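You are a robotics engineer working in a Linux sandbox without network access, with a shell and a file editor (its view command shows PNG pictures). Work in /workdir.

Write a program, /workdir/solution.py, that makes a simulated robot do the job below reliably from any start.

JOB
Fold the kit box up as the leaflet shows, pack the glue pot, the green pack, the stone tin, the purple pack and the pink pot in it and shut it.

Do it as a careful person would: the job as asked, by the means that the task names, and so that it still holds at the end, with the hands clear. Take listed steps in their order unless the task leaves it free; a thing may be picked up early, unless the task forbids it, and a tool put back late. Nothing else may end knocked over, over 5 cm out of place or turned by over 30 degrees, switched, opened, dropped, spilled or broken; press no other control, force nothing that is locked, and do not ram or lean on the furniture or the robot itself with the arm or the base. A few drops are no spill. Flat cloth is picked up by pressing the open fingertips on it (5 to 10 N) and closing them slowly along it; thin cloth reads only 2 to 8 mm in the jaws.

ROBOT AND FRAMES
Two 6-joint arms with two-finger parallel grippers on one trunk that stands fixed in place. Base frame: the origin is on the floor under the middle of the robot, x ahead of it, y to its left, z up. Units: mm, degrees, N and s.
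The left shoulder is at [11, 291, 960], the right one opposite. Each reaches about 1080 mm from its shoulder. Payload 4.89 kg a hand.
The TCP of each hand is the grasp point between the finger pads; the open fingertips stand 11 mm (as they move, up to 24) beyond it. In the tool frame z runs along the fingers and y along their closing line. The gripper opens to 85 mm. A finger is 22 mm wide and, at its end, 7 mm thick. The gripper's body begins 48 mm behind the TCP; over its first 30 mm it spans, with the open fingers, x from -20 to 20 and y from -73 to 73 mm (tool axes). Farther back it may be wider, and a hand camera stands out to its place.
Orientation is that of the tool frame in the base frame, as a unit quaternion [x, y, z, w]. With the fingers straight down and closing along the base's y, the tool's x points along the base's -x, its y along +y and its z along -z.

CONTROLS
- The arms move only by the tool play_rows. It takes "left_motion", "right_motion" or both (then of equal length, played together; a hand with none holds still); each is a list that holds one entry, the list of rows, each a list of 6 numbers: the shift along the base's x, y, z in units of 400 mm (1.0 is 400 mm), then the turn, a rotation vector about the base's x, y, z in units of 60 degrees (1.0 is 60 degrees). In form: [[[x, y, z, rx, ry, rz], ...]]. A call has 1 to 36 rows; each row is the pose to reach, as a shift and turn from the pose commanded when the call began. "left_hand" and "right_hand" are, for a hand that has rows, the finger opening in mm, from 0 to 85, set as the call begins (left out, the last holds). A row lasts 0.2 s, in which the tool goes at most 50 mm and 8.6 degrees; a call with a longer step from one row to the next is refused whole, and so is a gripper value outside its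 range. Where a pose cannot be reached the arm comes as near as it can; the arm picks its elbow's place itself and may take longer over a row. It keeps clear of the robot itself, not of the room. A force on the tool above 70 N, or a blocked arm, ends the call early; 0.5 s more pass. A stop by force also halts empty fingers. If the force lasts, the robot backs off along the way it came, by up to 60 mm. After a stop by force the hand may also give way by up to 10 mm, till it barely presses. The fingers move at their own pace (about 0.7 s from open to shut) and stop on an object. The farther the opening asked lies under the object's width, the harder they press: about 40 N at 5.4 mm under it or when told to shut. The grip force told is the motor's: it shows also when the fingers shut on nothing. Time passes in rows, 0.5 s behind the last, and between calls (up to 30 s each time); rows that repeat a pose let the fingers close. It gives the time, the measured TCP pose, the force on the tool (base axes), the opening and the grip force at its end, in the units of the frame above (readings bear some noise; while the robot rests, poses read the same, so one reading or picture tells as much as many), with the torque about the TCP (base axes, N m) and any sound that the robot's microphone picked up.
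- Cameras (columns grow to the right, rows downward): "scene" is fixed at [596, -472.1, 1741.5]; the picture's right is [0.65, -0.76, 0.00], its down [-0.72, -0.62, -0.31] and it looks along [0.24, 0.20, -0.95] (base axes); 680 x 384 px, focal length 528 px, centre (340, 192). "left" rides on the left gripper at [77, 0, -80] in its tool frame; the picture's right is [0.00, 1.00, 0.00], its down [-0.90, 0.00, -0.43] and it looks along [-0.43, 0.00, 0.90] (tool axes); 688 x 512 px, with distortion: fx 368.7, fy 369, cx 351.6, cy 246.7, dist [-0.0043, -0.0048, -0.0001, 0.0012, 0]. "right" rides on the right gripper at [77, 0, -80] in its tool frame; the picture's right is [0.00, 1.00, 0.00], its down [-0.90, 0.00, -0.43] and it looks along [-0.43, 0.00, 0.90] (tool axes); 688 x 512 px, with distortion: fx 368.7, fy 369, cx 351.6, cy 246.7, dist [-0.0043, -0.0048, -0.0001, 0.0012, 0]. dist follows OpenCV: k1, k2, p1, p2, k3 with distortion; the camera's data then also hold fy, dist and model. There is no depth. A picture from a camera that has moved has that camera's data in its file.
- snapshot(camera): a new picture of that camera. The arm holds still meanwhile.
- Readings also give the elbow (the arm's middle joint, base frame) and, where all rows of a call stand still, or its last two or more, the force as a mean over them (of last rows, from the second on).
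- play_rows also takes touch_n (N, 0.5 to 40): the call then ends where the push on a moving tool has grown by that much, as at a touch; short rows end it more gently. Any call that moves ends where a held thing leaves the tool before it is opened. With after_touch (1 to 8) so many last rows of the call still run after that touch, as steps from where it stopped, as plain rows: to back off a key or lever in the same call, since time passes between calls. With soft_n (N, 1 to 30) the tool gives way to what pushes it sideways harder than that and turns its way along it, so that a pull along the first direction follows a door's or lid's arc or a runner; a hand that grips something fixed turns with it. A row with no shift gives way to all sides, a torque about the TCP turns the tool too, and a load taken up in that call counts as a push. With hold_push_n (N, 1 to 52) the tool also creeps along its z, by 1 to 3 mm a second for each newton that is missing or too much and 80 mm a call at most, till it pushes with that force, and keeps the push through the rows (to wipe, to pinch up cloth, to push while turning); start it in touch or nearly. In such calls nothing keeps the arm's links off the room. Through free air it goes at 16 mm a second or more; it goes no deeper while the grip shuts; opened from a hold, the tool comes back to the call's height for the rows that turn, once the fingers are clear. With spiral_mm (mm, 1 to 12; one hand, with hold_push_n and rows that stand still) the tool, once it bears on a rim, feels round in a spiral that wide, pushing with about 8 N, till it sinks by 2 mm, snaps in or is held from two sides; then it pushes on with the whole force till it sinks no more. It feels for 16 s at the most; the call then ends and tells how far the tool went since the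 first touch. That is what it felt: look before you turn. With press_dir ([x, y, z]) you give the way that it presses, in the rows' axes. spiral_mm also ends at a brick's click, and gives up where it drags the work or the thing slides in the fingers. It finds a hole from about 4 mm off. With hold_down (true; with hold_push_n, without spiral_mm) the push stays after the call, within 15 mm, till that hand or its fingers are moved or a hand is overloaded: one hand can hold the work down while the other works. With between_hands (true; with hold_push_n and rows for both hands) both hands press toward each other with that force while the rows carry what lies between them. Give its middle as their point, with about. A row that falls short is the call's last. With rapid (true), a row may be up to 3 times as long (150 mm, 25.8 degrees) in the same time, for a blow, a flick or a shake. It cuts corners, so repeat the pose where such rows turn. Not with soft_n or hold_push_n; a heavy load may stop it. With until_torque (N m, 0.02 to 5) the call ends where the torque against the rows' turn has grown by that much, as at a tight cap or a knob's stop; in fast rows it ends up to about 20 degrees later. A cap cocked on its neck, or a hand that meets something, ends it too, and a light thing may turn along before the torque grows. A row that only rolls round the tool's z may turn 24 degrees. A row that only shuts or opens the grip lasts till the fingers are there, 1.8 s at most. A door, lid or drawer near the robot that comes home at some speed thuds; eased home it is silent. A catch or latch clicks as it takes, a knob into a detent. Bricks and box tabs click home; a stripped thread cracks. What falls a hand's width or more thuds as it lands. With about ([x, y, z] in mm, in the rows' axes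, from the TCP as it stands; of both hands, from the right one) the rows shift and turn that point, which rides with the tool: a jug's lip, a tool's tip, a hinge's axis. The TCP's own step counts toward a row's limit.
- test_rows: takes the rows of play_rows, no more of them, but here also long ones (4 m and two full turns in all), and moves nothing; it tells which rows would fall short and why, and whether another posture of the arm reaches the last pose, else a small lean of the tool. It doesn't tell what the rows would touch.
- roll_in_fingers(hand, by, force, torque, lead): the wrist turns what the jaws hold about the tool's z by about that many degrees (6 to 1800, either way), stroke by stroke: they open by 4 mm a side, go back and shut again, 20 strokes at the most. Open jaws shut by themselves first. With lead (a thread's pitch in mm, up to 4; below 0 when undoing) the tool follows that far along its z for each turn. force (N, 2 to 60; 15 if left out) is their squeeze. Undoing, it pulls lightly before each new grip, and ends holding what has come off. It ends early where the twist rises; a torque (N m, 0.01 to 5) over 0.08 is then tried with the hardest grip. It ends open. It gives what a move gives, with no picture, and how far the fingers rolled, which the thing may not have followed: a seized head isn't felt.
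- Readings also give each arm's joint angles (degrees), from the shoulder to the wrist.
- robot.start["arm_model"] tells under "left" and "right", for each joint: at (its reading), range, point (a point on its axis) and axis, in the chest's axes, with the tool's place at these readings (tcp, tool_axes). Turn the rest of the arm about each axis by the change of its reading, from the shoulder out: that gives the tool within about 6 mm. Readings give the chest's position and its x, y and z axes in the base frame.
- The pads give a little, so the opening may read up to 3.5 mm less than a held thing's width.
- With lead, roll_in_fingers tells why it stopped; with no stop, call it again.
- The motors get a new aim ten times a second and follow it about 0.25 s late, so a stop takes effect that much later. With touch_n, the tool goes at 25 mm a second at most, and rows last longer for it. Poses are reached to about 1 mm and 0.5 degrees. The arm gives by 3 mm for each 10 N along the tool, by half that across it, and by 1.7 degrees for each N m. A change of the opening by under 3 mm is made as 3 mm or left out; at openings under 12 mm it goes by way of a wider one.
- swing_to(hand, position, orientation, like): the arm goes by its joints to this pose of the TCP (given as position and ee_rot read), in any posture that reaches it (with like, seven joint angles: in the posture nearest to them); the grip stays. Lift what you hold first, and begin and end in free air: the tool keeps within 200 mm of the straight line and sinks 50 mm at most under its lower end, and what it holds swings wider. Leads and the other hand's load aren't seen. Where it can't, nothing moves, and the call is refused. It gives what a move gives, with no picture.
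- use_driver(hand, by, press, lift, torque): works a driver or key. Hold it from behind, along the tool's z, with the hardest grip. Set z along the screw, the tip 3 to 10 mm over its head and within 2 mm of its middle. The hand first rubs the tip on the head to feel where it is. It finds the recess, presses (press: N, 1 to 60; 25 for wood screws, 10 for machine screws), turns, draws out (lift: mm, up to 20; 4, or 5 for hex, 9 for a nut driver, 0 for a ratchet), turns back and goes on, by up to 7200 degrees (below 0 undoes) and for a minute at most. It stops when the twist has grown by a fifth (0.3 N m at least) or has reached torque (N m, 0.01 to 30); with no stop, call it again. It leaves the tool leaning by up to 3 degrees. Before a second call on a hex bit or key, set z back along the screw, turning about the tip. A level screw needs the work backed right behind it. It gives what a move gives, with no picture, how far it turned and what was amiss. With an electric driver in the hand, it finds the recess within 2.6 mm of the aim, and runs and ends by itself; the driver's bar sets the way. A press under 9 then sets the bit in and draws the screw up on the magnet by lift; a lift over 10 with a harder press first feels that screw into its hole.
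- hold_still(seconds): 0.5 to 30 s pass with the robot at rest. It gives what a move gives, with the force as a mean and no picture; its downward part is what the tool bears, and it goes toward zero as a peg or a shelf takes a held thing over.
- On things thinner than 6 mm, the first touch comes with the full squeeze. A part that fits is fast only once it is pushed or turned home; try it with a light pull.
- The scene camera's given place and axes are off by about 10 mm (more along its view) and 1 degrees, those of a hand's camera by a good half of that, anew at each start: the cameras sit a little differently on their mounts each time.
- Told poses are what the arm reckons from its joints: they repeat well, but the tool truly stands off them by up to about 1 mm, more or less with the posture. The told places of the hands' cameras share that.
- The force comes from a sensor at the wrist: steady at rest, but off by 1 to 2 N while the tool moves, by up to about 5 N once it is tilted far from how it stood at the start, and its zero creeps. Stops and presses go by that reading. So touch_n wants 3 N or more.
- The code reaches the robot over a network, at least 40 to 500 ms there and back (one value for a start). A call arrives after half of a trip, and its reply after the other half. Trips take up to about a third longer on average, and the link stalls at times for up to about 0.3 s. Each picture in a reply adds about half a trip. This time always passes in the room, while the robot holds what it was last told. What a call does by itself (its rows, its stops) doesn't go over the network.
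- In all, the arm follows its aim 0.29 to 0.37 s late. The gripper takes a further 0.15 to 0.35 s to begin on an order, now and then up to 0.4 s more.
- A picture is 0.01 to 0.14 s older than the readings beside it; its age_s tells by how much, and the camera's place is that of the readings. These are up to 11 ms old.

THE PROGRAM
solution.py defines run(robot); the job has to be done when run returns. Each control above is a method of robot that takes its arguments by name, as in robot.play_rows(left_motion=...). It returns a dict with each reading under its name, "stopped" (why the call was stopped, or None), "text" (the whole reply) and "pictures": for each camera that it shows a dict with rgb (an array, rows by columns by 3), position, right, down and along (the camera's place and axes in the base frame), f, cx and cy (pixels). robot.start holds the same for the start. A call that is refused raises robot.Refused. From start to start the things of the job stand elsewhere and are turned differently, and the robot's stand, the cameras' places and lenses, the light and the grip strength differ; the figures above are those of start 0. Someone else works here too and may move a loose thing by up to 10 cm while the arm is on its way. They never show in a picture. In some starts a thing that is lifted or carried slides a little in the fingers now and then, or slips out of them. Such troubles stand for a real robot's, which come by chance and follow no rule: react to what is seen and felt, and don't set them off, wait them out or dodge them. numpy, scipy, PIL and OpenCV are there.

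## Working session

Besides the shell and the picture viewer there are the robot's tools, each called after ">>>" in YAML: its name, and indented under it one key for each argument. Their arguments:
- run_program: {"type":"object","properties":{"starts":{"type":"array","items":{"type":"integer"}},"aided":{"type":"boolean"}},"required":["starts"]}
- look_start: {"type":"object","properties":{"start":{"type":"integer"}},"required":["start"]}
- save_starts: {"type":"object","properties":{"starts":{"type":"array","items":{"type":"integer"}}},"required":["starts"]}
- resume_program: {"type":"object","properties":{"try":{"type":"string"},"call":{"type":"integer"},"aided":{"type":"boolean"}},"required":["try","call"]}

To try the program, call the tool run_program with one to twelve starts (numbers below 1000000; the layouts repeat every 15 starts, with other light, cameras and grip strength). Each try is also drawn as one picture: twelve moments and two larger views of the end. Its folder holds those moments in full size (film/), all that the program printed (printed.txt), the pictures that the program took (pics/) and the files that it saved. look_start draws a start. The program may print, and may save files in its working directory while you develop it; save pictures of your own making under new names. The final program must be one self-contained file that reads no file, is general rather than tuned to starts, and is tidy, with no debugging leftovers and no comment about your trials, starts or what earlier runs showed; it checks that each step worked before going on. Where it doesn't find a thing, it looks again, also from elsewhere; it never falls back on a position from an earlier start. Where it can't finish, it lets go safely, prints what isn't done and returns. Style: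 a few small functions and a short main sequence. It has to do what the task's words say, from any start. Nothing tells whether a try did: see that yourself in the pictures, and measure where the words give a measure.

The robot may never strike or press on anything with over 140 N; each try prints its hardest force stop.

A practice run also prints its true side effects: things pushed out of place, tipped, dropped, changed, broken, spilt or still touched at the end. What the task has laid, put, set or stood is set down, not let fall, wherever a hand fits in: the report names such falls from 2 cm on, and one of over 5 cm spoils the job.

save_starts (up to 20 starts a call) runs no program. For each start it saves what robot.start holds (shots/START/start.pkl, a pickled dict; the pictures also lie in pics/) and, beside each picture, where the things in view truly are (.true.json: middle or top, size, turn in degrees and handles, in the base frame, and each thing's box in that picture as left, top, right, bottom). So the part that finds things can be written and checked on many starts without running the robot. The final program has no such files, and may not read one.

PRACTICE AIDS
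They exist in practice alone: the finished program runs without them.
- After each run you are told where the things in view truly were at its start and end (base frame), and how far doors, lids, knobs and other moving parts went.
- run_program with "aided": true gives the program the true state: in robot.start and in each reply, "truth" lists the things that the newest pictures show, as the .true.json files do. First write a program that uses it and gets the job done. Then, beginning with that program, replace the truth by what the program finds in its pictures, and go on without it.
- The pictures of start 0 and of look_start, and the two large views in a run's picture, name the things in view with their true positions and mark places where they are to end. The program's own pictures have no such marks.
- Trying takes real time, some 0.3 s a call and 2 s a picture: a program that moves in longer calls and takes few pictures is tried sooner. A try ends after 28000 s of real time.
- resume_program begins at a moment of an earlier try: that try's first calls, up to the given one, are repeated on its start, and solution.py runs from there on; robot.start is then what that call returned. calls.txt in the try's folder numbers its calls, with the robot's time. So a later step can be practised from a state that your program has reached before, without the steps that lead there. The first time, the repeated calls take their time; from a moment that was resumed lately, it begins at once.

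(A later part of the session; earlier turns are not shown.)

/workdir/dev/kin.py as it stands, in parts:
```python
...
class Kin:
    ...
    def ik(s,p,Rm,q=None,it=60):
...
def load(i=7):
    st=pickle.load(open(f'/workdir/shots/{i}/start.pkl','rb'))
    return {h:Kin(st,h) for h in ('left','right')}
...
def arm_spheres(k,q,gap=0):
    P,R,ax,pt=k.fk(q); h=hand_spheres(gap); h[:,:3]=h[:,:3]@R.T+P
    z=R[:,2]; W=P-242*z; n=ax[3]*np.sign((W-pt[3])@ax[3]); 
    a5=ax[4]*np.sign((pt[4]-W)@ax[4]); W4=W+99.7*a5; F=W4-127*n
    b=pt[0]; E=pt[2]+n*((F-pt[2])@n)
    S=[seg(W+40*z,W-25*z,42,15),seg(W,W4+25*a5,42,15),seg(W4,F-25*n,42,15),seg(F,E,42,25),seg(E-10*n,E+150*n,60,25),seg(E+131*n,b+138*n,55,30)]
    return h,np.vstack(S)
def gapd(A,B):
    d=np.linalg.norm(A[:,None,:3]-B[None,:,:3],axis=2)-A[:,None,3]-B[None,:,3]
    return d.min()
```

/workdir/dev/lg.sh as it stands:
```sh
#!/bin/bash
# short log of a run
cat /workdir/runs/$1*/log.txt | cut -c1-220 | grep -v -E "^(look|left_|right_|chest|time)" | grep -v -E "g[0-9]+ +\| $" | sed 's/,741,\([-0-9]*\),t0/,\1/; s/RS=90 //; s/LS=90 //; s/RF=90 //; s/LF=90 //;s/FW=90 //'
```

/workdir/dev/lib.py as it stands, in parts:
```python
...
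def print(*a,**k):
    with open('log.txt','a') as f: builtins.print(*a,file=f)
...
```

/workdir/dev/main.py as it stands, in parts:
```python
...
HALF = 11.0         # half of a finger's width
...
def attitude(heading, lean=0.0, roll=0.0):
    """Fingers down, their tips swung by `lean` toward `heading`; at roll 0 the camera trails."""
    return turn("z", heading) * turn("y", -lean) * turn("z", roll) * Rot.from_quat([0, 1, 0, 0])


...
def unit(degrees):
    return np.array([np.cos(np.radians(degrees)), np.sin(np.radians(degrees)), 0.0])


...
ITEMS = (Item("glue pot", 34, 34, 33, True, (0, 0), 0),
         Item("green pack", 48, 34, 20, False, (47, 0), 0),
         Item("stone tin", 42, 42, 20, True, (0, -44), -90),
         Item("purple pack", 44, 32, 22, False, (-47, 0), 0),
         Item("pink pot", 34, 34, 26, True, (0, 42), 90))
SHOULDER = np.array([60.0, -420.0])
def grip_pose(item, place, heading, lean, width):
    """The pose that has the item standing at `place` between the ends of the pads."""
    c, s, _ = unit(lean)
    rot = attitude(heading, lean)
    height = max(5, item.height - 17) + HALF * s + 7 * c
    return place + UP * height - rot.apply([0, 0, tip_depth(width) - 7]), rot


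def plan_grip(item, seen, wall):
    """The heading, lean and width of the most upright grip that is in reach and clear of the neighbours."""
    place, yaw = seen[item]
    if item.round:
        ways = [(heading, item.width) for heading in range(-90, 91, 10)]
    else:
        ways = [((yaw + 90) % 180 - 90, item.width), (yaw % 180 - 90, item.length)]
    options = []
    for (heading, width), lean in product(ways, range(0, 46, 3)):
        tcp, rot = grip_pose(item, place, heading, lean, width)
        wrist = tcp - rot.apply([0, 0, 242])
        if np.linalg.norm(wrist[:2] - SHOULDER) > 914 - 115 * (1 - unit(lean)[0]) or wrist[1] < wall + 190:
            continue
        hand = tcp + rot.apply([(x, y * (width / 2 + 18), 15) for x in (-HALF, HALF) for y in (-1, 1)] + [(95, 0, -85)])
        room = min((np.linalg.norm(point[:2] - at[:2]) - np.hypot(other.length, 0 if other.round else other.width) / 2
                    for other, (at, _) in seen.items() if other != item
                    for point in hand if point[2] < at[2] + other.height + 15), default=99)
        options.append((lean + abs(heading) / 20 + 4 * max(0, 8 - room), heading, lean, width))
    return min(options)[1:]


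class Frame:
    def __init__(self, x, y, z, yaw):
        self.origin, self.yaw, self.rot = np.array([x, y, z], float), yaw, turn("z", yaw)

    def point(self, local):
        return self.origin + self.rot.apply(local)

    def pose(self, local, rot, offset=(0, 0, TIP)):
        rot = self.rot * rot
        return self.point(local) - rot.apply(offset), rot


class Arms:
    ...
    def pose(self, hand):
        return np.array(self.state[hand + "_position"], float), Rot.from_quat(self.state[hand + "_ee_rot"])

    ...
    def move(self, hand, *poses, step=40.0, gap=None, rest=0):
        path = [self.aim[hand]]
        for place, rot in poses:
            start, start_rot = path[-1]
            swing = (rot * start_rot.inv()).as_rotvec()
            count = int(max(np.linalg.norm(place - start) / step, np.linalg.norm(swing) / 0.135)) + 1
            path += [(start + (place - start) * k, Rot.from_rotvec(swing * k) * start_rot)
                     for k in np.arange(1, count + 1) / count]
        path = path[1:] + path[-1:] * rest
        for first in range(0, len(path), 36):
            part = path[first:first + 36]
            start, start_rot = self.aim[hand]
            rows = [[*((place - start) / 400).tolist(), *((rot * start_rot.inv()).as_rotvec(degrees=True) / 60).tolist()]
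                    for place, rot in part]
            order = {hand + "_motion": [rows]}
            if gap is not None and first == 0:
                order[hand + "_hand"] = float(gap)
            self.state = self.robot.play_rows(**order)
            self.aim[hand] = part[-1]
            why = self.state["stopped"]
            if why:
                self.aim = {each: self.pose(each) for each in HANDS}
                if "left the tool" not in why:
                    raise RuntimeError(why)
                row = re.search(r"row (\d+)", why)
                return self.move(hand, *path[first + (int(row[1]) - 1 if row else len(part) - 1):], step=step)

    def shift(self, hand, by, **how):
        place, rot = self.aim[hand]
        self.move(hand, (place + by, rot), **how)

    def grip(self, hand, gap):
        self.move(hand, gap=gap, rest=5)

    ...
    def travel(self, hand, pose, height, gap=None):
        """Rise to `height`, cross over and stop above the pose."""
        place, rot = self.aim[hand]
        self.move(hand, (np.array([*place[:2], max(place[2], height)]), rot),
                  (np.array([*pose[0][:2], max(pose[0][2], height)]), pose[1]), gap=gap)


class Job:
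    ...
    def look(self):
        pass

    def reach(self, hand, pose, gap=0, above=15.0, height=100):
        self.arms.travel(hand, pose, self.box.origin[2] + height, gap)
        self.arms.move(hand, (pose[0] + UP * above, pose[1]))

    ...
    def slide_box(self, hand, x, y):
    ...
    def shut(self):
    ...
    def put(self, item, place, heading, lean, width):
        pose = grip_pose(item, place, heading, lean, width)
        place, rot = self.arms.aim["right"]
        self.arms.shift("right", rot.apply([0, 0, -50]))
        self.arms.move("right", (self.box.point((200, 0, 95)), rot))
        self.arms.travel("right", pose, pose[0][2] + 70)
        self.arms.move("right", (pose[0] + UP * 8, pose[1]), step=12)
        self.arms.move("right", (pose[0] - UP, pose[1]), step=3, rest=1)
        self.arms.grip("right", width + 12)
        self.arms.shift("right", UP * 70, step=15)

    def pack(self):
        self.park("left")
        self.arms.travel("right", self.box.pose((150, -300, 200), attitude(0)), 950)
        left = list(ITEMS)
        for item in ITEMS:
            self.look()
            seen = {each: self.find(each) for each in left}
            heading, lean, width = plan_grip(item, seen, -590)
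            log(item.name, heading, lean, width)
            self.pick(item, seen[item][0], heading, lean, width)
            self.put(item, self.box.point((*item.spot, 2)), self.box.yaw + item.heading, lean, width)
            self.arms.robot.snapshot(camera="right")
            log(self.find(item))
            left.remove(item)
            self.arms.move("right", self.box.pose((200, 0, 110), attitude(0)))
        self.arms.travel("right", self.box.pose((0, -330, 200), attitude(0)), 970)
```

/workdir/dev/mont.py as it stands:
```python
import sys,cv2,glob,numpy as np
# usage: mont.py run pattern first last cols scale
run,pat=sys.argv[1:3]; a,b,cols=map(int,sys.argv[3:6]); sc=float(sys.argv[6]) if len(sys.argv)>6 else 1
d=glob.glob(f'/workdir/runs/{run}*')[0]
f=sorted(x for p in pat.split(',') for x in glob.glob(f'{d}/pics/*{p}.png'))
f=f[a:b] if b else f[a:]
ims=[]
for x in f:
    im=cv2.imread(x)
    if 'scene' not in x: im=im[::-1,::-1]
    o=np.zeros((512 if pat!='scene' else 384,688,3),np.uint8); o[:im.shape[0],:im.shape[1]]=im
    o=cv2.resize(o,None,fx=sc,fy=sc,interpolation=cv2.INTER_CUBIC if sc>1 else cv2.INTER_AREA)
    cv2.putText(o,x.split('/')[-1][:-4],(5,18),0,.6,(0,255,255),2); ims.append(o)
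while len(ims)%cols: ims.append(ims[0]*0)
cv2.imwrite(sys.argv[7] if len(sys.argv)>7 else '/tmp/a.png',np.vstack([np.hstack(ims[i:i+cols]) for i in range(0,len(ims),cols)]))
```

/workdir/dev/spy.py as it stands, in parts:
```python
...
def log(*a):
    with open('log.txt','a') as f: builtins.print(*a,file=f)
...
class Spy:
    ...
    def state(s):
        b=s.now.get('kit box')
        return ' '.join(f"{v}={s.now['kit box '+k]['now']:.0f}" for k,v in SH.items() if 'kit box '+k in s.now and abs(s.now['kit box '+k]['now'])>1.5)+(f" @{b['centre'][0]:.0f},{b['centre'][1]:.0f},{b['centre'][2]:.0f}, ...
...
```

```bash
cd /workdir
python - <<'EOF'
s=open('/workdir/dev/main.py').read()
s=s.replace("self.box.point((200, 0, 95))","self.box.point((175, -35, 95))").replace("self.box.pose((200, 0, 110)","self.box.pose((175, -35, 110)")
s=s.replace('''            why = self.state["stopped"]
''','''            why = self.state["stopped"]
            if any("out of reach" in key for key in self.state):
                why = "out of reach"
''')
open('/workdir/dev/main.py','w').write(s)
EOF
cat > solution.py <<'EOF'
import sys; sys.path.insert(0,'/workdir/dev')
import main, aid
from spy import *
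main.Job.look=aid.truth_look; main.Job.find=aid.truth_find
def run(robot):
    j=main.Job(Spy(robot)); j.look()
    j.shut()
EOF
```

```text
(no output)
```

>>> resume_program:
  try: "runs/031_start7"
  call: 213
  aided: true

```text
start 7: the program ran to its end; ended at 566 s after 41 calls; force stops 0; side effects: none; picture: runs/033_start7/film.png
truly, at the start (base frame, mm): kit box middle [762.0, -203.0, 741.0], turned 178.0 degrees; glue pot middle [957.0, -94.0, 756.0], turned -161.0 degrees; kit box inside top [762.0, -204.0, 742.0], turned 178.0 degrees; green pack middle [986.0, -201.0, 750.0], turned -113.0 degrees; stone tin middle [951.0, -314.0, 750.0], turned 17.0 degrees; purple pack middle [934.0, -426.0, 751.0], turned 91.0 degrees; pink pot middle [998.0, -401.0, 753.0], turned -7.0 degrees; kit box right back ear middle [646.0, -306.0, 741.0], turned to 0.0 degrees (shut 90.0, open 0.0); kit box right lid wing middle [652.0, -412.0, 741.0], turned to 0.0 degrees (shut 90.0, open 0.0); kit box right side middle [649.0, -199.0, 741.0], turned to -0.0 degrees (shut 90.0, open 0.0); kit box right front ear middle [653.0, -92.0, 741.0], turned to -0.0 degrees (shut 90.0, open 0.0); brown tray middle [730.0, 153.0, 751.0], turned -90.0 degrees; kit box inner wall middle [767.0, -38.0, 741.0], turned to -0.0 degrees (shut 90.0, open 0.0); kit box wall top middle [766.0, -67.0, 741.0], turned to -0.0 degrees (shut 90.0, open 0.0); kit box lid middle [755.0, -412.0, 741.0], turned to 0.0 degrees (shut 90.0, open 0.0); kit box back wall middle [758.0, -310.0, 741.0], turned to -0.0 degrees (shut 90.0, open 0.0)
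truly, at the end (base frame, mm): kit box middle [702.0, -43.0, 741.0], turned -179.0 degrees; glue pot middle [957.0, -94.0, 756.0], turned -161.0 degrees; kit box inside top [702.0, -44.0, 742.0], turned -179.0 degrees; green pack middle [986.0, -201.0, 750.0], turned -113.0 degrees; stone tin middle [951.0, -314.0, 750.0], turned 17.0 degrees; purple pack middle [934.0, -426.0, 751.0], turned 91.0 degrees; pink pot middle [998.0, -401.0, 753.0], turned -7.0 degrees; kit box wall top middle [701.0, 35.0, 794.0], turned to 81.9 degrees (shut 90.0, open 0.0); kit box front wall middle [701.0, 38.0, 768.0], turned to 89.5 degrees (shut 90.0, open 0.0); kit box inner wall middle [701.0, 32.0, 769.0], turned to 97.2 degrees (shut 90.0, open 0.0); kit box lid flap middle [701.0, 28.0, 765.0], turned to 85.3 degrees (shut 90.0, open 0.0); kit box lid middle [702.0, -49.0, 791.0], turned to 94.5 degrees (shut 90.0, open 0.0); kit box back wall middle [703.0, -124.0, 768.0], turned to 87.8 degrees (shut 90.0, open 0.0); kit box right front ear middle [644.0, 34.0, 768.0], turned to 89.6 degrees (shut 90.0, open 0.0); kit box right back ear middle [645.0, -122.0, 768.0], turned to 89.5 degrees (shut 90.0, open 0.0); brown tray middle [730.0, 153.0, 751.0], turned -90.0 degrees
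truly, parts that move: kit box right back ear turns from 90 (shut) to 0 (open) degrees: 0 at the start, 0 to 90 on the way, 89.5 at the end; kit box right lid wing turns from 90 (shut) to 0 (open) degrees: 0 at the start, 0 to 98 on the way, 97.8 at the end; kit box right side turns from 90 (shut) to 0 (open) degrees: -0 at the start, -0 to 89.6 on the way, 89.6 at the end; kit box right front ear turns from 90 (shut) to 0 (open) degrees: -0 at the start, -0 to 89.6 on the way, 89.6 at the end; kit box inner wall turns from 90 (shut) to 0 (open) degrees: -0 at the start, -0 to 97.2 on the way, 97.2 at the end; kit box wall top turns from 90 (shut) to 0 (open) degrees: -0 at the start, -0 to 82 on the way, 81.9 at the end; kit box lid turns from 90 (shut) to 0 (open) degrees: 0 at the start, -0.2 to 94.5 on the way, 94.5 at the end; kit box back wall turns from 90 (shut) to 0 (open) degrees: -0 at the start, -0 to 90.5 on the way, 87.8 at the end
```

```bash
cd /workdir; dev/lg.sh 033 | sed 's/RS=89 //; s/LS=89 //; s/RB=8. LB=8. //; s/WT=8. IW=9. //' ; python dev/mont.py 033 left 0 0 3 0.6
```

```text
3 496s L[700.6 45.5 859.7] F[0.0 -0.2 -0.2] g0   | FL=62 RW=98 LW=97 @702,-49,1
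4 497s L[700.6 44.6 829.4] F[-0.5 0.3 1.3] g0   | FL=62 RW=98 LW=97 @702,-49,1
7 505s R[706.6 -399.0 800.8] F[-0.1 0.2 -0.4] g85  WALL17 | LB=85 FL=62 @702,-49,1
8 510s R[703.6 -178.6 907.2] F[0.6 1.7 1.0] g85   | LID=6 FL=62 RW=98 LW=97 @702,-49,1
10 512s R[702.9 -176.7 855.0] F[0.9 2.4 1.6] g85   | RB=89 BW=86 LID=6 FL=62 RW=98 LW=97 @702,-49,1
12 516s R[702.0 -113.2 824.7] F[0.7 0.9 1.5] g85   | RB=90 BW=90 LID=51 FL=62 RW=98 LW=97 @702,-49,1
15 518s L[705.5 41.4 851.5] F[-0.6 0.0 0.0] g0   | RB=90 LB=90 BW=90 LID=51 FL=62 RW=98 LW=97 @702,-48,1
16 519s L[700.3 94.4 839.0] F[0.0 0.1 0.9] g0   | RB=90 LB=90 BW=90 LID=50 FL=62 RW=98 LW=97 @702,-48,1
17 522s R[702.1 -102.4 805.9] F[1.2 1.9 2.8] g85   | RB=90 LB=90 BW=90 LID=66 FL=62 RW=98 LW=97 @702,-45,1
20 526s L[700.6 34.9 841.1] F[0.1 2.1 0.2] g0   | WT=82 LID=68 FL=100 LW=97 @702,-51,1
23 528s L[700.9 31.5 826.1] F[-0.3 2.1 1.0] g0   | LID=76 FL=109 RW=98 LW=97 @702,-49,1
26 530s R[702.4 -97.1 802.8] F[0.7 -0.6 5.7] g86   | BW=87 LID=80 FL=113 RW=98 LW=97 @702,-49,1
29 532s L[699.9 71.6 836.2] F[0.1 0.5 0.5] g0   | LID=82 FL=93 RW=98 LW=97 @702,-47,1
32 535s R[702.1 -90.0 793.3] F[-1.4 0.5 4.6] g86   | LID=94 FL=85 RW=98 LW=97
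36 545s R[701.8 -104.7 851.4] F[0.4 1.7 -0.3] g85   | LID=94 FL=85 LW=97 @702,-43,1
```

View /tmp/a.png

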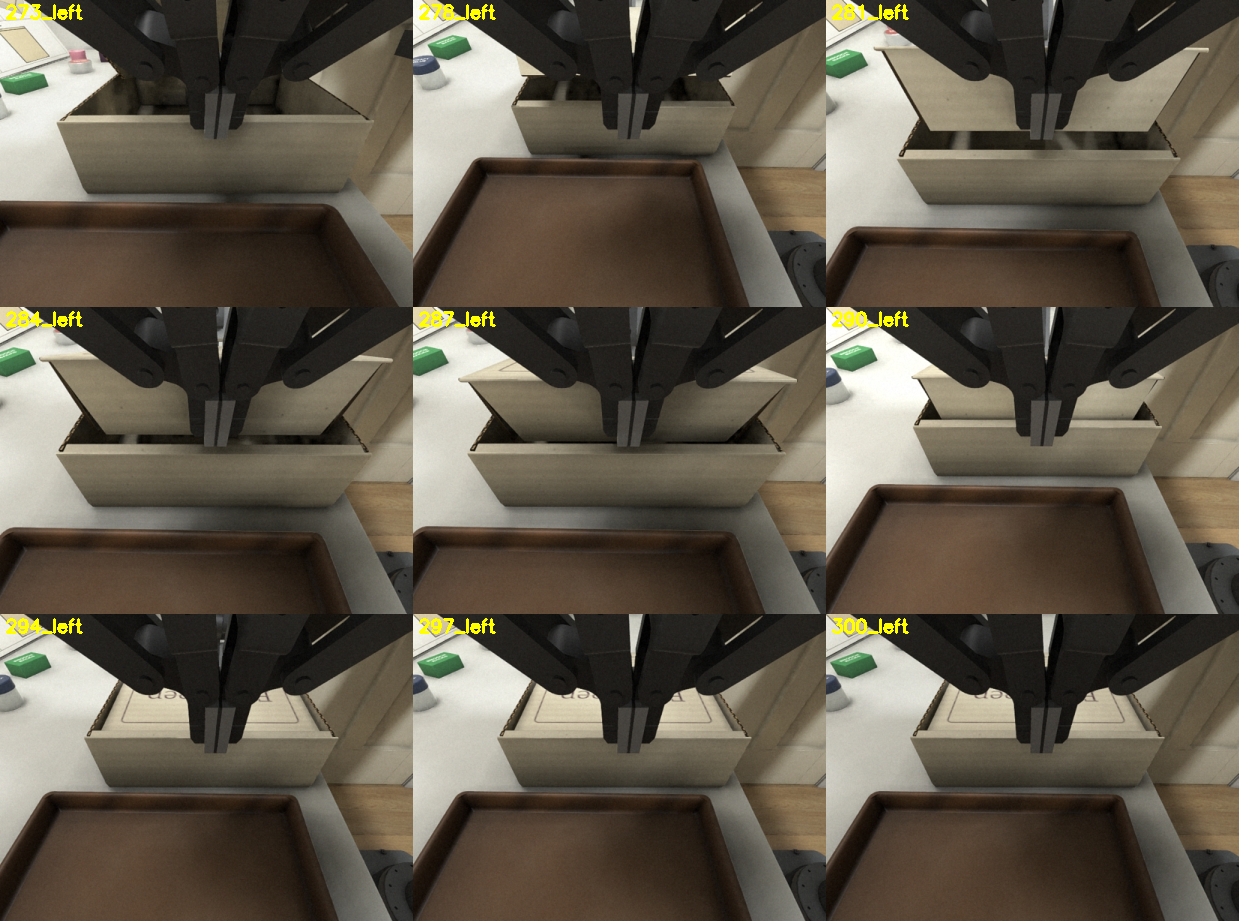

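```bash
cd /workdir
cp dev/main.py dev/main_v1.py
python - <<'EOF'
import pickle,numpy as np
for s in range(15):
    st=pickle.load(open(f'/workdir/shots/{s}/start.pkl','rb'))
    print(s,st['left_position'],st['right_position'],st['left_ee_rot'],st['right_ee_rot'],np.round(st['right_joint angles']), list(st['pictures']) if s==0 else '')
print({k:(v if k!='rgb' else v.shape) for k,v in st['pictures']['right'].items()})
EOF
cat > /tmp/t.py <<'EOF'
import sys; sys.path.insert(0,'/workdir/dev')
import main,numpy as np
from kin import *
K=load(7)
def view(target,heading,lean,dist):
    rot=main.attitude(heading,lean); way=np.array([-np.sin(np.radians(14)),0,np.cos(np.radians(14))])
    return np.array(target,float)-rot.apply(way*dist+(77,0,-80)),rot
ql,_=K['left'].ik((560,330,960),main.attitude(0).as_matrix(),it=200); L=np.vstack(arm_spheres(K['left'],ql,85))
for a in [((750,-250,740),0,-10,430),((750,-250,740),-60,15,400),((750,-300,740),50,10,380),((750,-200,740),0,25,300),((730,20,740),0,-10,400),((960,-330,740),0,10,380),((960,-100,740),10,15,380),((697,-300,740),0,-10,380)]:
    p,R=view(*a); q,e=K['right'].ik(p,R.as_matrix(),it=200); B=np.vstack(arm_spheres(K['right'],q,85))
    print(a,p.round(),q.round(),round(e,1),'arms',round(gapd(L,B)),'wall',round((B[:,1]-B[:,3]).min()+590))
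EOF
python /tmp/t.py
```

```text
0 [553.3, 88.2, 1007.9] [421.2, -369.6, 978.0] [0.0, 1.0, 0.0, 0.0] [0.0, 1.0, 0.0, 0.001] [-14. -17.   0. 129. 112.  90. -14.] ['scene', 'right', 'left']
1 [557.2, 59.6, 1052.5] [467.2, -309.8, 989.1] [0.0, 1.0, 0.0, 0.0] [0.0, 1.0, 0.0, 0.0] [ -3.  -8.   0. 121. 112.  90.  -3.] 
2 [560.1, 12.3, 998.7] [476.7, -401.7, 1024.4] [0.0, 1.0, 0.001, -0.001] [0.0, 1.0, -0.001, 0.0] [-16. -11.   0. 117. 106.  90. -16.] 
3 [547.0, 124.9, 1052.4] [474.4, -377.0, 980.0] [-0.002, 1.0, 0.0, -0.001] [0.0, 1.0, 0.0, 0.0] [-13.  -9.   0. 122. 114.  90. -13.] 
4 [592.7, 67.5, 992.8] [565.2, -383.8, 973.6] [0.0, 1.0, 0.0, 0.0] [0.0, 1.0, 0.0, 0.0] [-11.   5.   0. 111. 115.  90. -11.] 
5 [551.3, 102.1, 1067.7] [456.0, -326.4, 1033.1] [0.0, 1.0, 0.0, 0.0] [0.001, 1.0, 0.0, 0.0] [ -6. -13.   0. 118. 105.  90.  -6.] 
6 [551.3, 99.5, 1070.0] [416.6, -374.9, 974.9] [0.001, 1.0, -0.001, 0.0] [-0.002, 1.0, 0.001, -0.002] [-15. -18.   0. 130. 112.  90. -15.] 
7 [557.8, 54.2, 1069.8] [422.4, -368.5, 978.8] [0.0, 1.0, 0.0, 0.0] [0.001, 1.0, 0.001, 0.0] [-14. -17.   0. 129. 112.  90. -13.] 
8 [559.4, 37.5, 1041.0] [513.6, -326.0, 983.8] [0.0, 1.0, 0.0, 0.0] [0.001, 1.0, 0.0, 0.0] [ -5.  -2.   0. 116. 114.  90.  -5.] 
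9 [551.4, 101.7, 1015.7] [536.0, -394.7, 1058.9] [0.0, 1.0, 0.0, 0.0] [0.0, 1.0, -0.001, 0.0] [-13.  -3.   0. 106. 102.  90. -13.] 
10 [552.8, 89.1, 1011.7] [460.6, -319.6, 1030.3] [0.0, 1.0, 0.0, -0.001] [0.0, 1.0, 0.0, 0.0] [ -5. -12.   0. 117. 105.  90.  -5.] 
11 [544.1, 134.9, 1035.3] [434.4, -354.2, 1068.6] [0.0, 1.0, 0.0, 0.0] [0.0, 1.0, 0.001, 0.001] [-11. -18.   0. 116.  98.  90. -11.] 
12 [614.9, 68.9, 1013.9] [453.6, -329.0, 974.7] [0.0, 1.0, 0.0, 0.0] [0.0, 1.0, 0.0, 0.0] [ -6. -10.   0. 125. 114.  90.  -6.] 
13 [553.2, 89.0, 1013.1] [465.0, -312.5, 1057.4] [0.0, 1.0, 0.0, 0.0] [0.0, 1.0, 0.0, -0.001] [ -4. -12.   0. 113. 101.  90.  -4.] 
14 [601.5, 72.5, 1051.0] [475.3, -436.2, 1057.3] [0.0, 1.0, 0.0, 0.0] [0.0, 1.0, 0.0, 0.0] [-21. -12.   0. 114. 101.  90. -21.] 
{'position': array([ 398. , -436. , 1137.5]), 'right': array([-2.e-04,  1.e+00, -9.e-04]), 'down': array([9.023e-01, 5.000e-04, 4.310e-01]), 'along': array([ 4.310e-01, -8.000e-04, -9.023e-01]), 'f': 368.7, 'cx': 351.6, 'cy': 246.7, 'fy': 369.0, 'dist': array([-0.0043, -0.0048, -0.0001,  0.0012,  0.    ]), 'model': 'radial', 'age_s': 0.032, 'rgb': (512, 688, 3)}
((750, -250, 740), 0, -10, 430) [ 782. -250. 1077.] [ 3. 42. 40. 72. 90.  3.] 0.0 arms 453 wall 120
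((750, -250, 740), -60, 15, 400) [ 701. -164. 1033.] [ 16.  26.  76. 106. 105.  75.] 0.1 arms 327 wall 158
((750, -300, 740), 50, 10, 380) [ 708. -350. 1022.] [ -9.  18.  88. 112.  81. -59.] 0.1 arms 442 wall 31
((750, -200, 740), 0, 25, 300) [ 665. -200.  933.] [  9.  19. 111. 154.  94.   9.] 0.0 arms 386 wall 130
((730, 20, 740), 0, -10, 400) [ 764.   20. 1047.] [22. 72.  2. 48. 86. 21.] 151.1 arms 237 wall 243
((960, -330, 740), 0, 10, 380) [ 895. -330. 1022.] [ -3.  44.  49. 103.  89.  -3.] 0.0 arms 455 wall 72
((960, -100, 740), 10, 15, 380) [ 872. -115. 1015.] [ 12.  46.  48. 109.  90.   2.] 0.0 arms 405 wall 170
((697, -300, 740), 0, -10, 380) [ 732. -300. 1027.] [-1. 32. 64. 86. 90. -1.] 0.0 arms 445 wall 98
```

```bash
cd /workdir && python - <<'EOF'
s=open('/workdir/dev/main.py').read()
a=s.index("def plan_grip"); b=s.index("class Frame:")
s=s[:a]+'''def grip_cost(item, place, grip, others, wall):
    """Low for an upright grip with room round it, endless for one out of reach."""
    heading, lean, width = grip
    tcp, rot = grip_pose(item, place, *grip)
    wrist = tcp - rot.apply([0, 0, 242])
    if np.linalg.norm(wrist[:2] - SHOULDER) > 914 - 115 * (1 - unit(lean)[0]) or wrist[1] < wall + 190:
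        return np.inf
    hand = tcp + rot.apply([(x, y * (width / 2 + 18), 15) for x in (-HALF, HALF) for y in (-1, 1)] + [(95, 0, -85)])
    room = min((np.linalg.norm(point[:2] - at[:2]) - np.hypot(other.length, 0 if other.round else other.width) / 2
                for other, (at, _) in others.items() for point in hand if point[2] < at[2] + other.height + 15), default=99)
    return lean + abs(heading) / 20 + 4 * max(0, 8 - room)


def plan_grip(item, place, yaw, others, wall):
    """The best heading, lean and width; a pack may be taken askew, since the jaws square it up."""
    if item.round:
        ways = [(heading, item.width, 0) for heading in range(-90, 91, 10)]
    else:
        ways = [((yaw + turned + 90) % 180 - 90 + askew, width, abs(askew))
                for turned, width in ((0, item.width), (90, item.length)) for askew in range(-30, 31, 10)]
    return min((grip_cost(item, place, (heading, lean, width), others, wall) + askew, (heading, lean, width))
               for (heading, width, askew), lean in product(ways, range(0, 46, 3)))


def view(target, heading=0, lean=-10, distance=380):
    """The pose from which the hand's camera has the target in the middle of its free field."""
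    rot = attitude(heading, lean)
    return target - rot.apply(np.array([-0.24, 0, 0.97]) * distance + (77, 0, -80)), rot


'''+s[b:]
open('/workdir/dev/main.py','w').write(s)
EOF
cat > solution.py <<'EOF'
import sys; sys.path.insert(0,'/workdir/dev')
import main, aid, pickle, time
from main import *
from spy import *
main.Job.look=aid.truth_look; main.Job.find=aid.truth_find
def run(robot):
    r=Spy(robot); j=main.Job(r); A=j.arms; data=[]
    def shot(tag,cam='right'):
        s=r.snapshot(camera=cam); data.append((tag,s['pictures'][cam],dict(r.truth),{k:s[k] for k in ('right_position','right_ee_rot')}))
        pickle.dump(data,open('data.pkl','wb'))
    log('T',time.time())
    A.move('left',(np.array([560,300,980.]),attitude(0)))
    for t,h,l,d in (((750,-220,740),0,-10,430),((750,-250,740),-60,15,400),((750,-280,740),50,5,380),((750,-200,740),0,25,300),((730,40,740),0,10,400)):
        A.move('right',view(np.array(t,float),h,l,d),rest=1); shot('cal')
    j.look(); dy=r.truth['brown tray']['centre'][1]-153
    j.slide_box('right',697,-210+dy)
    A.travel('right',view(np.array([697,-280+dy,740.])),900); A.move('right',view(np.array([697,-280+dy,740.])),rest=1); shot('flat')
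    for t,h,l in (((950,-100+dy,740),10,15),((950,-350+dy,740),0,10)):
        A.move('right',view(np.array(t,float),h,l),rest=1); shot('items')
    for item in ITEMS:
        seen={e:j.find(e) for e in ITEMS}; place,yaw=seen.pop(item)
        cost,g=plan_grip(item,place,yaw,seen,-590+dy); log(item.name,place,yaw,cost,g)
        pose=grip_pose(item,place,*g)
        hov=(pose[0]-pose[1].apply([0,0,90]),pose[1])
        A.travel('right',hov,850,g[2]+22); A.move('right',hov,rest=1); shot(item.name)
        p2,y2=j.find(item)
        if np.linalg.norm(p2-place)>3:
            log('MOVED',p2,y2); place,yaw=p2,y2; cost,g=plan_grip(item,place,yaw,seen,-590+dy); pose=grip_pose(item,place,*g)
            A.move('right',(pose[0]-pose[1].apply([0,0,90]),pose[1]),gap=g[2]+22)
        try:
            A.move('right',(pose[0]-pose[1].apply([0,0,30]),pose[1]),step=20); A.move('right',pose,step=10,rest=1); A.grip('right',g[2]-4)
            up=pose[0]-pose[1].apply([0,0,60])
            A.move('right',(up,pose[1]),step=12); A.move('right',(up+[-100,0,10],pose[1]),(up,pose[1]),step=25); shot('held')
            log('held',r.truth[item.name]['centre'],r.truth[item.name]['yaw'],r.truth[item.name]['tilt'])
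            A.move('right',pose,step=8,rest=1); A.grip('right',g[2]+14); A.move('right',hov,step=20)
        except RuntimeError as e: log('ERR',e); A.grip('right',70); A.shift('right',np.array([-30,0,60.]))
    log('T',time.time())
EOF
```

```text
(no output)
```

>>> run_program:
  starts: [18,19,25,29]
  aided: true

```text
start 18: the program crashed; ended at 6 s after 3 calls; force stops 0; side effects: none; picture: runs/034_start18/film.png
truly, at the start (base frame, mm): kit box middle [736.0, -182.0, 741.0], turned 153.0 degrees; glue pot middle [965.0, -32.0, 756.0], turned 46.0 degrees; kit box inside top [735.0, -184.0, 742.0], turned 153.0 degrees; green pack middle [975.0, -115.0, 750.0], turned 52.0 degrees; stone tin middle [906.0, -282.0, 750.0], turned -88.0 degrees; purple pack middle [970.0, -288.0, 751.0], turned 150.0 degrees; pink pot middle [944.0, -360.0, 753.0], turned 118.0 degrees; kit box right front ear middle [684.0, -36.0, 741.0], turned to -0.0 degrees (shut 90.0, open 0.0); brown tray middle [730.0, 153.0, 751.0], turned -90.0 degrees; kit box right side middle [636.0, -131.0, 741.0], turned to -0.0 degrees (shut 90.0, open 0.0); kit box right lid wing middle [548.0, -326.0, 741.0], turned to 0.0 degrees (shut 90.0, open 0.0); kit box inner wall middle [811.0, -36.0, 741.0], turned to -0.0 degrees (shut 90.0, open 0.0); kit box wall top middle [798.0, -61.0, 741.0], turned to -0.0 degrees (shut 90.0, open 0.0); kit box lid flap middle [597.0, -457.0, 741.0], turned to 0.0 degrees (shut 90.0, open 0.0); kit box front wall middle [785.0, -87.0, 741.0], turned to -0.0 degrees (shut 90.0, open 0.0); kit box lid middle [641.0, -369.0, 741.0], turned to -0.0 degrees (shut 90.0, open 0.0)
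truly, at the end (base frame, mm): kit box middle [736.0, -182.0, 741.0], turned 153.0 degrees; glue pot middle [965.0, -32.0, 756.0], turned 46.0 degrees; kit box inside top [735.0, -184.0, 742.0], turned 153.0 degrees; green pack middle [975.0, -115.0, 750.0], turned 52.0 degrees; stone tin middle [906.0, -282.0, 750.0], turned -88.0 degrees; purple pack middle [970.0, -288.0, 751.0], turned 150.0 degrees; pink pot middle [944.0, -360.0, 753.0], turned 118.0 degrees; ring stand middle [757.0, 296.0, 763.0], turned 0.0 degrees; brown tray middle [730.0, 153.0, 751.0], turned -90.0 degrees; kit box left side middle [837.0, -234.0, 741.0], turned to -0.0 degrees (shut 90.0, open 0.0); kit box left back ear middle [788.0, -328.0, 741.0], turned to 0.0 degrees (shut 90.0, open 0.0); kit box back wall middle [688.0, -278.0, 741.0], turned to -0.0 degrees (shut 90.0, open 0.0); kit box left front ear middle [885.0, -138.0, 741.0], turned to -0.0 degrees (shut 90.0, open 0.0); kit box front wall middle [785.0, -87.0, 741.0], turned to -0.0 degrees (shut 90.0, open 0.0); kit box wall top middle [798.0, -61.0, 741.0], turned to -0.0 degrees (shut 90.0, open 0.0); kit box right side middle [636.0, -131.0, 741.0], turned to -0.0 degrees (shut 90.0, open 0.0)
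truly, parts that move: kit box right front ear turns from 90 (shut) to 0 (open) degrees: -0 at the start, -0 to -0 on the way, -0 at the end; kit box right side turns from 90 (shut) to 0 (open) degrees: -0 at the start, -0 to -0 on the way, -0 at the end; kit box right lid wing turns from 90 (shut) to 0 (open) degrees: 0 at the start, 0 to 0 on the way, 0 at the end; kit box inner wall turns from 90 (shut) to 0 (open) degrees: -0 at the start, -0 to -0 on the way, -0 at the end; kit box wall top turns from 90 (shut) to 0 (open) degrees: -0 at the start, -0 to -0 on the way, -0 at the end; kit box lid flap turns from 90 (shut) to 0 (open) degrees: 0 at the start, 0 to 0 on the way, 0 at the end; kit box front wall turns from 90 (shut) to 0 (open) degrees: -0 at the start, -0 to -0 on the way, -0 at the end; kit box lid turns from 90 (shut) to 0 (open) degrees: -0 at the start, -0 to -0 on the way, -0 at the end
Traceback (most recent call last):
  File "solution.py", line 14, in run
    A.move('right',view(np.array(t,float),h,l,d),rest=1); shot('cal')
                                                          ~~~~^^^^^^^
  File "solution.py", line 9, in shot
    s=r.snapshot(camera=cam); data.append((tag,s['pictures'][cam],dict(r.truth),{k:s[k] for k in ('right_position','right_ee_rot')}))
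                                                                                   ~^^^
KeyError: 'right_position'

start 19: the program crashed; ended at 6 s after 3 calls; force stops 0; side effects: none; picture: runs/034_start19/film.png
truly, at the start (base frame, mm): kit box middle [796.0, -148.0, 741.0], turned -179.0 degrees; glue pot middle [978.0, -110.0, 756.0], turned -5.0 degrees; kit box inside top [796.0, -150.0, 742.0], turned -179.0 degrees; green pack middle [992.0, -183.0, 750.0], turned -29.0 degrees; stone tin middle [996.0, -259.0, 750.0], turned -61.0 degrees; purple pack middle [1024.0, -17.0, 751.0], turned -59.0 degrees; pink pot middle [962.0, -466.0, 753.0], turned -77.0 degrees; kit box right lid wing middle [696.0, -363.0, 741.0], turned to 0.0 degrees (shut 90.0, open 0.0); kit box right back ear middle [685.0, -256.0, 741.0], turned to 0.0 degrees (shut 90.0, open 0.0); brown tray middle [730.0, 153.0, 751.0], turned -90.0 degrees; kit box lid middle [799.0, -358.0, 741.0], turned to 0.0 degrees (shut 90.0, open 0.0); kit box right front ear middle [682.0, -43.0, 741.0], turned to -0.0 degrees (shut 90.0, open 0.0); kit box lid flap middle [800.0, -456.0, 741.0], turned to 0.0 degrees (shut 90.0, open 0.0); kit box back wall middle [797.0, -255.0, 741.0], turned to -0.0 degrees (shut 90.0, open 0.0); kit box right side middle [683.0, -150.0, 741.0], turned to -0.0 degrees (shut 90.0, open 0.0); kit box inner wall middle [793.0, 17.0, 741.0], turned to -0.0 degrees (shut 90.0, open 0.0)
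truly, at the end (base frame, mm): kit box middle [796.0, -148.0, 741.0], turned -179.0 degrees; glue pot middle [978.0, -110.0, 756.0], turned -5.0 degrees; kit box inside top [796.0, -150.0, 742.0], turned -179.0 degrees; green pack middle [992.0, -183.0, 750.0], turned -29.0 degrees; stone tin middle [996.0, -259.0, 750.0], turned -61.0 degrees; purple pack middle [1024.0, -17.0, 751.0], turned -59.0 degrees; pink pot middle [962.0, -466.0, 753.0], turned -77.0 degrees; ring stand middle [757.0, 296.0, 763.0], turned 0.0 degrees; brown tray middle [730.0, 153.0, 751.0], turned -90.0 degrees; kit box back wall middle [797.0, -255.0, 741.0], turned to -0.0 degrees (shut 90.0, open 0.0); kit box right back ear middle [685.0, -256.0, 741.0], turned to 0.0 degrees (shut 90.0, open 0.0); kit box right side middle [683.0, -150.0, 741.0], turned to -0.0 degrees (shut 90.0, open 0.0); kit box left back ear middle [910.0, -253.0, 741.0], turned to 0.0 degrees (shut 90.0, open 0.0); kit box lid middle [799.0, -358.0, 741.0], turned to 0.0 degrees (shut 90.0, open 0.0); kit box left side middle [908.0, -146.0, 741.0], turned to -0.0 degrees (shut 90.0, open 0.0); kit box right lid wing middle [696.0, -363.0, 741.0], turned to 0.0 degrees (shut 90.0, open 0.0)
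truly, parts that move: kit box right lid wing turns from 90 (shut) to 0 (open) degrees: 0 at the start, 0 to 0 on the way, 0 at the end; kit box right back ear turns from 90 (shut) to 0 (open) degrees: 0 at the start, 0 to 0 on the way, 0 at the end; kit box lid turns from 90 (shut) to 0 (open) degrees: 0 at the start, 0 to 0 on the way, 0 at the end; kit box right front ear turns from 90 (shut) to 0 (open) degrees: -0 at the start, -0 to -0 on the way, -0 at the end; kit box lid flap turns from 90 (shut) to 0 (open) degrees: 0 at the start, 0 to 0 on the way, 0 at the end; kit box back wall turns from 90 (shut) to 0 (open) degrees: -0 at the start, -0 to -0 on the way, -0 at the end; kit box right side turns from 90 (shut) to 0 (open) degrees: -0 at the start, -0 to -0 on the way, -0 at the end; kit box inner wall turns from 90 (shut) to 0 (open) degrees: -0 at the start, -0 to -0 on the way, -0 at the end
Traceback (most recent call last):
  File "solution.py", line 14, in run
    A.move('right',view(np.array(t,float),h,l,d),rest=1); shot('cal')
                                                          ~~~~^^^^^^^
  File "solution.py", line 9, in shot
    s=r.snapshot(camera=cam); data.append((tag,s['pictures'][cam],dict(r.truth),{k:s[k] for k in ('right_position','right_ee_rot')}))
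                                                                                   ~^^^
KeyError: 'right_position'

start 25: the program crashed; ended at 5 s after 3 calls; force stops 0; side effects: none; picture: runs/034_start25/film.png
truly, at the start (base frame, mm): kit box middle [777.0, -263.0, 741.0], turned -158.0 degrees; glue pot middle [941.0, -4.0, 756.0], turned 103.0 degrees; kit box inside top [777.0, -264.0, 742.0], turned -158.0 degrees; green pack middle [992.0, -283.0, 750.0], turned 76.0 degrees; stone tin middle [821.0, -39.0, 750.0], turned -67.0 degrees; purple pack middle [975.0, -107.0, 751.0], turned 5.0 degrees; pink pot middle [1002.0, -207.0, 753.0], turned 132.0 degrees; kit box right side middle [672.0, -305.0, 741.0], turned to -0.0 degrees (shut 90.0, open 0.0); kit box right back ear middle [713.0, -403.0, 741.0], turned to 0.0 degrees (shut 90.0, open 0.0); brown tray middle [730.0, 153.0, 751.0], turned -90.0 degrees; kit box right front ear middle [633.0, -206.0, 741.0], turned to -0.0 degrees (shut 90.0, open 0.0); kit box right lid wing middle [762.0, -499.0, 741.0], turned to 0.0 degrees (shut 90.0, open 0.0); kit box inner wall middle [715.0, -110.0, 741.0], turned to -0.0 degrees (shut 90.0, open 0.0); kit box wall top middle [726.0, -136.0, 741.0], turned to -0.0 degrees (shut 90.0, open 0.0); kit box back wall middle [817.0, -362.0, 741.0], turned to -0.0 degrees (shut 90.0, open 0.0); kit box front wall middle [737.0, -163.0, 741.0], turned to -0.0 degrees (shut 90.0, open 0.0)
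truly, at the end (base frame, mm): kit box middle [777.0, -263.0, 741.0], turned -158.0 degrees; glue pot middle [941.0, -4.0, 756.0], turned 103.0 degrees; kit box inside top [777.0, -264.0, 742.0], turned -158.0 degrees; green pack middle [992.0, -283.0, 750.0], turned 76.0 degrees; stone tin middle [821.0, -39.0, 750.0], turned -67.0 degrees; purple pack middle [975.0, -107.0, 751.0], turned 5.0 degrees; pink pot middle [1002.0, -207.0, 753.0], turned 132.0 degrees; ring stand middle [757.0, 296.0, 763.0], turned 0.0 degrees; brown tray middle [730.0, 153.0, 751.0], turned -90.0 degrees; kit box front wall middle [737.0, -163.0, 741.0], turned to -0.0 degrees (shut 90.0, open 0.0); kit box left side middle [881.0, -220.0, 741.0], turned to -0.0 degrees (shut 90.0, open 0.0); kit box wall top middle [726.0, -136.0, 741.0], turned to -0.0 degrees (shut 90.0, open 0.0); kit box left front ear middle [841.0, -121.0, 741.0], turned to -0.0 degrees (shut 90.0, open 0.0); kit box inner wall middle [715.0, -110.0, 741.0], turned to -0.0 degrees (shut 90.0, open 0.0); kit box right side middle [672.0, -305.0, 741.0], turned to -0.0 degrees (shut 90.0, open 0.0); kit box back wall middle [817.0, -362.0, 741.0], turned to -0.0 degrees (shut 90.0, open 0.0)
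truly, parts that move: kit box right side turns from 90 (shut) to 0 (open) degrees: -0 at the start, -0 to -0 on the way, -0 at the end; kit box right back ear turns from 90 (shut) to 0 (open) degrees: 0 at the start, 0 to 0 on the way, 0 at the end; kit box right front ear turns from 90 (shut) to 0 (open) degrees: -0 at the start, -0 to -0 on the way, -0 at the end; kit box right lid wing turns from 90 (shut) to 0 (open) degrees: 0 at the start, 0 to 0 on the way, 0 at the end; kit box inner wall turns from 90 (shut) to 0 (open) degrees: -0 at the start, -0 to -0 on the way, -0 at the end; kit box wall top turns from 90 (shut) to 0 (open) degrees: -0 at the start, -0 to -0 on the way, -0 at the end; kit box back wall turns from 90 (shut) to 0 (open) degrees: -0 at the start, -0 to -0 on the way, -0 at the end; kit box front wall turns from 90 (shut) to 0 (open) degrees: -0 at the start, -0 to -0 on the way, -0 at the end
Traceback (most recent call last):
  File "solution.py", line 14, in run
    A.move('right',view(np.array(t,float),h,l,d),rest=1); shot('cal')
                                                          ~~~~^^^^^^^
  File "solution.py", line 9, in shot
    s=r.snapshot(camera=cam); data.append((tag,s['pictures'][cam],dict(r.truth),{k:s[k] for k in ('right_position','right_ee_rot')}))
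                                                                                   ~^^^
KeyError: 'right_position'

start 29: the program crashed; ended at 5 s after 3 calls; force stops 0; side effects: none; picture: runs/034_start29/film.png
truly, at the start (base frame, mm): kit box middle [750.0, -212.0, 741.0], turned 147.0 degrees; glue pot middle [1012.0, -112.0, 756.0], turned -71.0 degrees; kit box inside top [749.0, -213.0, 742.0], turned 147.0 degrees; green pack middle [985.0, -199.0, 750.0], turned -19.0 degrees; stone tin middle [912.0, -374.0, 750.0], turned -151.0 degrees; purple pack middle [1000.0, -293.0, 751.0], turned 125.0 degrees; pink pot middle [1012.0, -427.0, 753.0], turned -122.0 degrees; brown tray middle [730.0, 153.0, 751.0], turned -90.0 degrees; kit box right lid wing middle [547.0, -333.0, 741.0], turned to 0.0 degrees (shut 90.0, open 0.0); kit box right front ear middle [715.0, -61.0, 741.0], turned to -0.0 degrees (shut 90.0, open 0.0); kit box lid flap middle [581.0, -469.0, 741.0], turned to 0.0 degrees (shut 90.0, open 0.0); ring stand middle [757.0, 296.0, 763.0], turned 0.0 degrees; kit box lid middle [635.0, -387.0, 741.0], turned to -0.0 degrees (shut 90.0, open 0.0); kit box right back ear middle [598.0, -239.0, 741.0], turned to 0.0 degrees (shut 90.0, open 0.0); kit box right side middle [656.0, -150.0, 741.0], turned to -0.0 degrees (shut 90.0, open 0.0); kit box inner wall middle [841.0, -75.0, 741.0], turned to -0.0 degrees (shut 90.0, open 0.0)
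truly, at the end (base frame, mm): kit box middle [750.0, -212.0, 741.0], turned 147.0 degrees; glue pot middle [1012.0, -112.0, 756.0], turned -71.0 degrees; kit box inside top [749.0, -213.0, 742.0], turned 147.0 degrees; green pack middle [985.0, -199.0, 750.0], turned -19.0 degrees; stone tin middle [912.0, -374.0, 750.0], turned -151.0 degrees; purple pack middle [1000.0, -293.0, 751.0], turned 125.0 degrees; pink pot middle [1012.0, -427.0, 753.0], turned -122.0 degrees; ring stand middle [757.0, 296.0, 763.0], turned 0.0 degrees; brown tray middle [730.0, 153.0, 751.0], turned -90.0 degrees; kit box left side middle [844.0, -274.0, 741.0], turned to -0.0 degrees (shut 90.0, open 0.0); kit box front wall middle [809.0, -123.0, 741.0], turned to -0.0 degrees (shut 90.0, open 0.0); kit box back wall middle [691.0, -301.0, 741.0], turned to -0.0 degrees (shut 90.0, open 0.0); kit box left front ear middle [903.0, -185.0, 741.0], turned to -0.0 degrees (shut 90.0, open 0.0); kit box wall top middle [825.0, -99.0, 741.0], turned to -0.0 degrees (shut 90.0, open 0.0); kit box left back ear middle [785.0, -363.0, 741.0], turned to 0.0 degrees (shut 90.0, open 0.0); kit box right side middle [656.0, -150.0, 741.0], turned to -0.0 degrees (shut 90.0, open 0.0)
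truly, parts that move: kit box right lid wing turns from 90 (shut) to 0 (open) degrees: 0 at the start, 0 to 0 on the way, 0 at the end; kit box right front ear turns from 90 (shut) to 0 (open) degrees: -0 at the start, -0 to -0 on the way, -0 at the end; kit box lid flap turns from 90 (shut) to 0 (open) degrees: 0 at the start, 0 to 0 on the way, 0 at the end; kit box lid turns from 90 (shut) to 0 (open) degrees: -0 at the start, -0 to -0 on the way, -0 at the end; kit box right back ear turns from 90 (shut) to 0 (open) degrees: 0 at the start, 0 to 0 on the way, 0 at the end; kit box right side turns from 90 (shut) to 0 (open) degrees: -0 at the start, -0 to -0 on the way, -0 at the end; kit box inner wall turns from 90 (shut) to 0 (open) degrees: -0 at the start, -0 to -0 on the way, -0 at the end; kit box back wall turns from 90 (shut) to 0 (open) degrees: -0 at the start, -0 to -0 on the way, -0 at the end
Traceback (most recent call last):
  File "solution.py", line 14, in run
    A.move('right',view(np.array(t,float),h,l,d),rest=1); shot('cal')
                                                          ~~~~^^^^^^^
  File "solution.py", line 9, in shot
    s=r.snapshot(camera=cam); data.append((tag,s['pictures'][cam],dict(r.truth),{k:s[k] for k in ('right_position','right_ee_rot')}))
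                                                                                   ~^^^
KeyError: 'right_position'
```

```bash
cd /workdir; for r in runs/03[4-7]*; do echo $r; grep -E "^T |MOVED|ERR|held|stopped|pot|pack|tin|reach|WALL-|look" $r/log.txt | cut -c1-170; done
```

```text
runs/034_start18
T 1798457414.900955
runs/034_start19
T 1798457414.7184076
runs/034_start25
T 1798457414.412432
runs/034_start29
T 1798457415.0393841
```

```bash
cd /workdir
python - <<'EOF'
s=open('/workdir/solution.py').read()
s=s.replace("{k:s[k] for k in","{k:A.state[k] for k in")
s=s.replace("def run(robot):","def run(robot):\n    try: go(robot)\n    except Exception:\n        import traceback; log('ERR',traceback.format_exc())\ndef go(robot):")
open('/workdir/solution.py','w').write(s)
EOF
```

```text
(no output)
```

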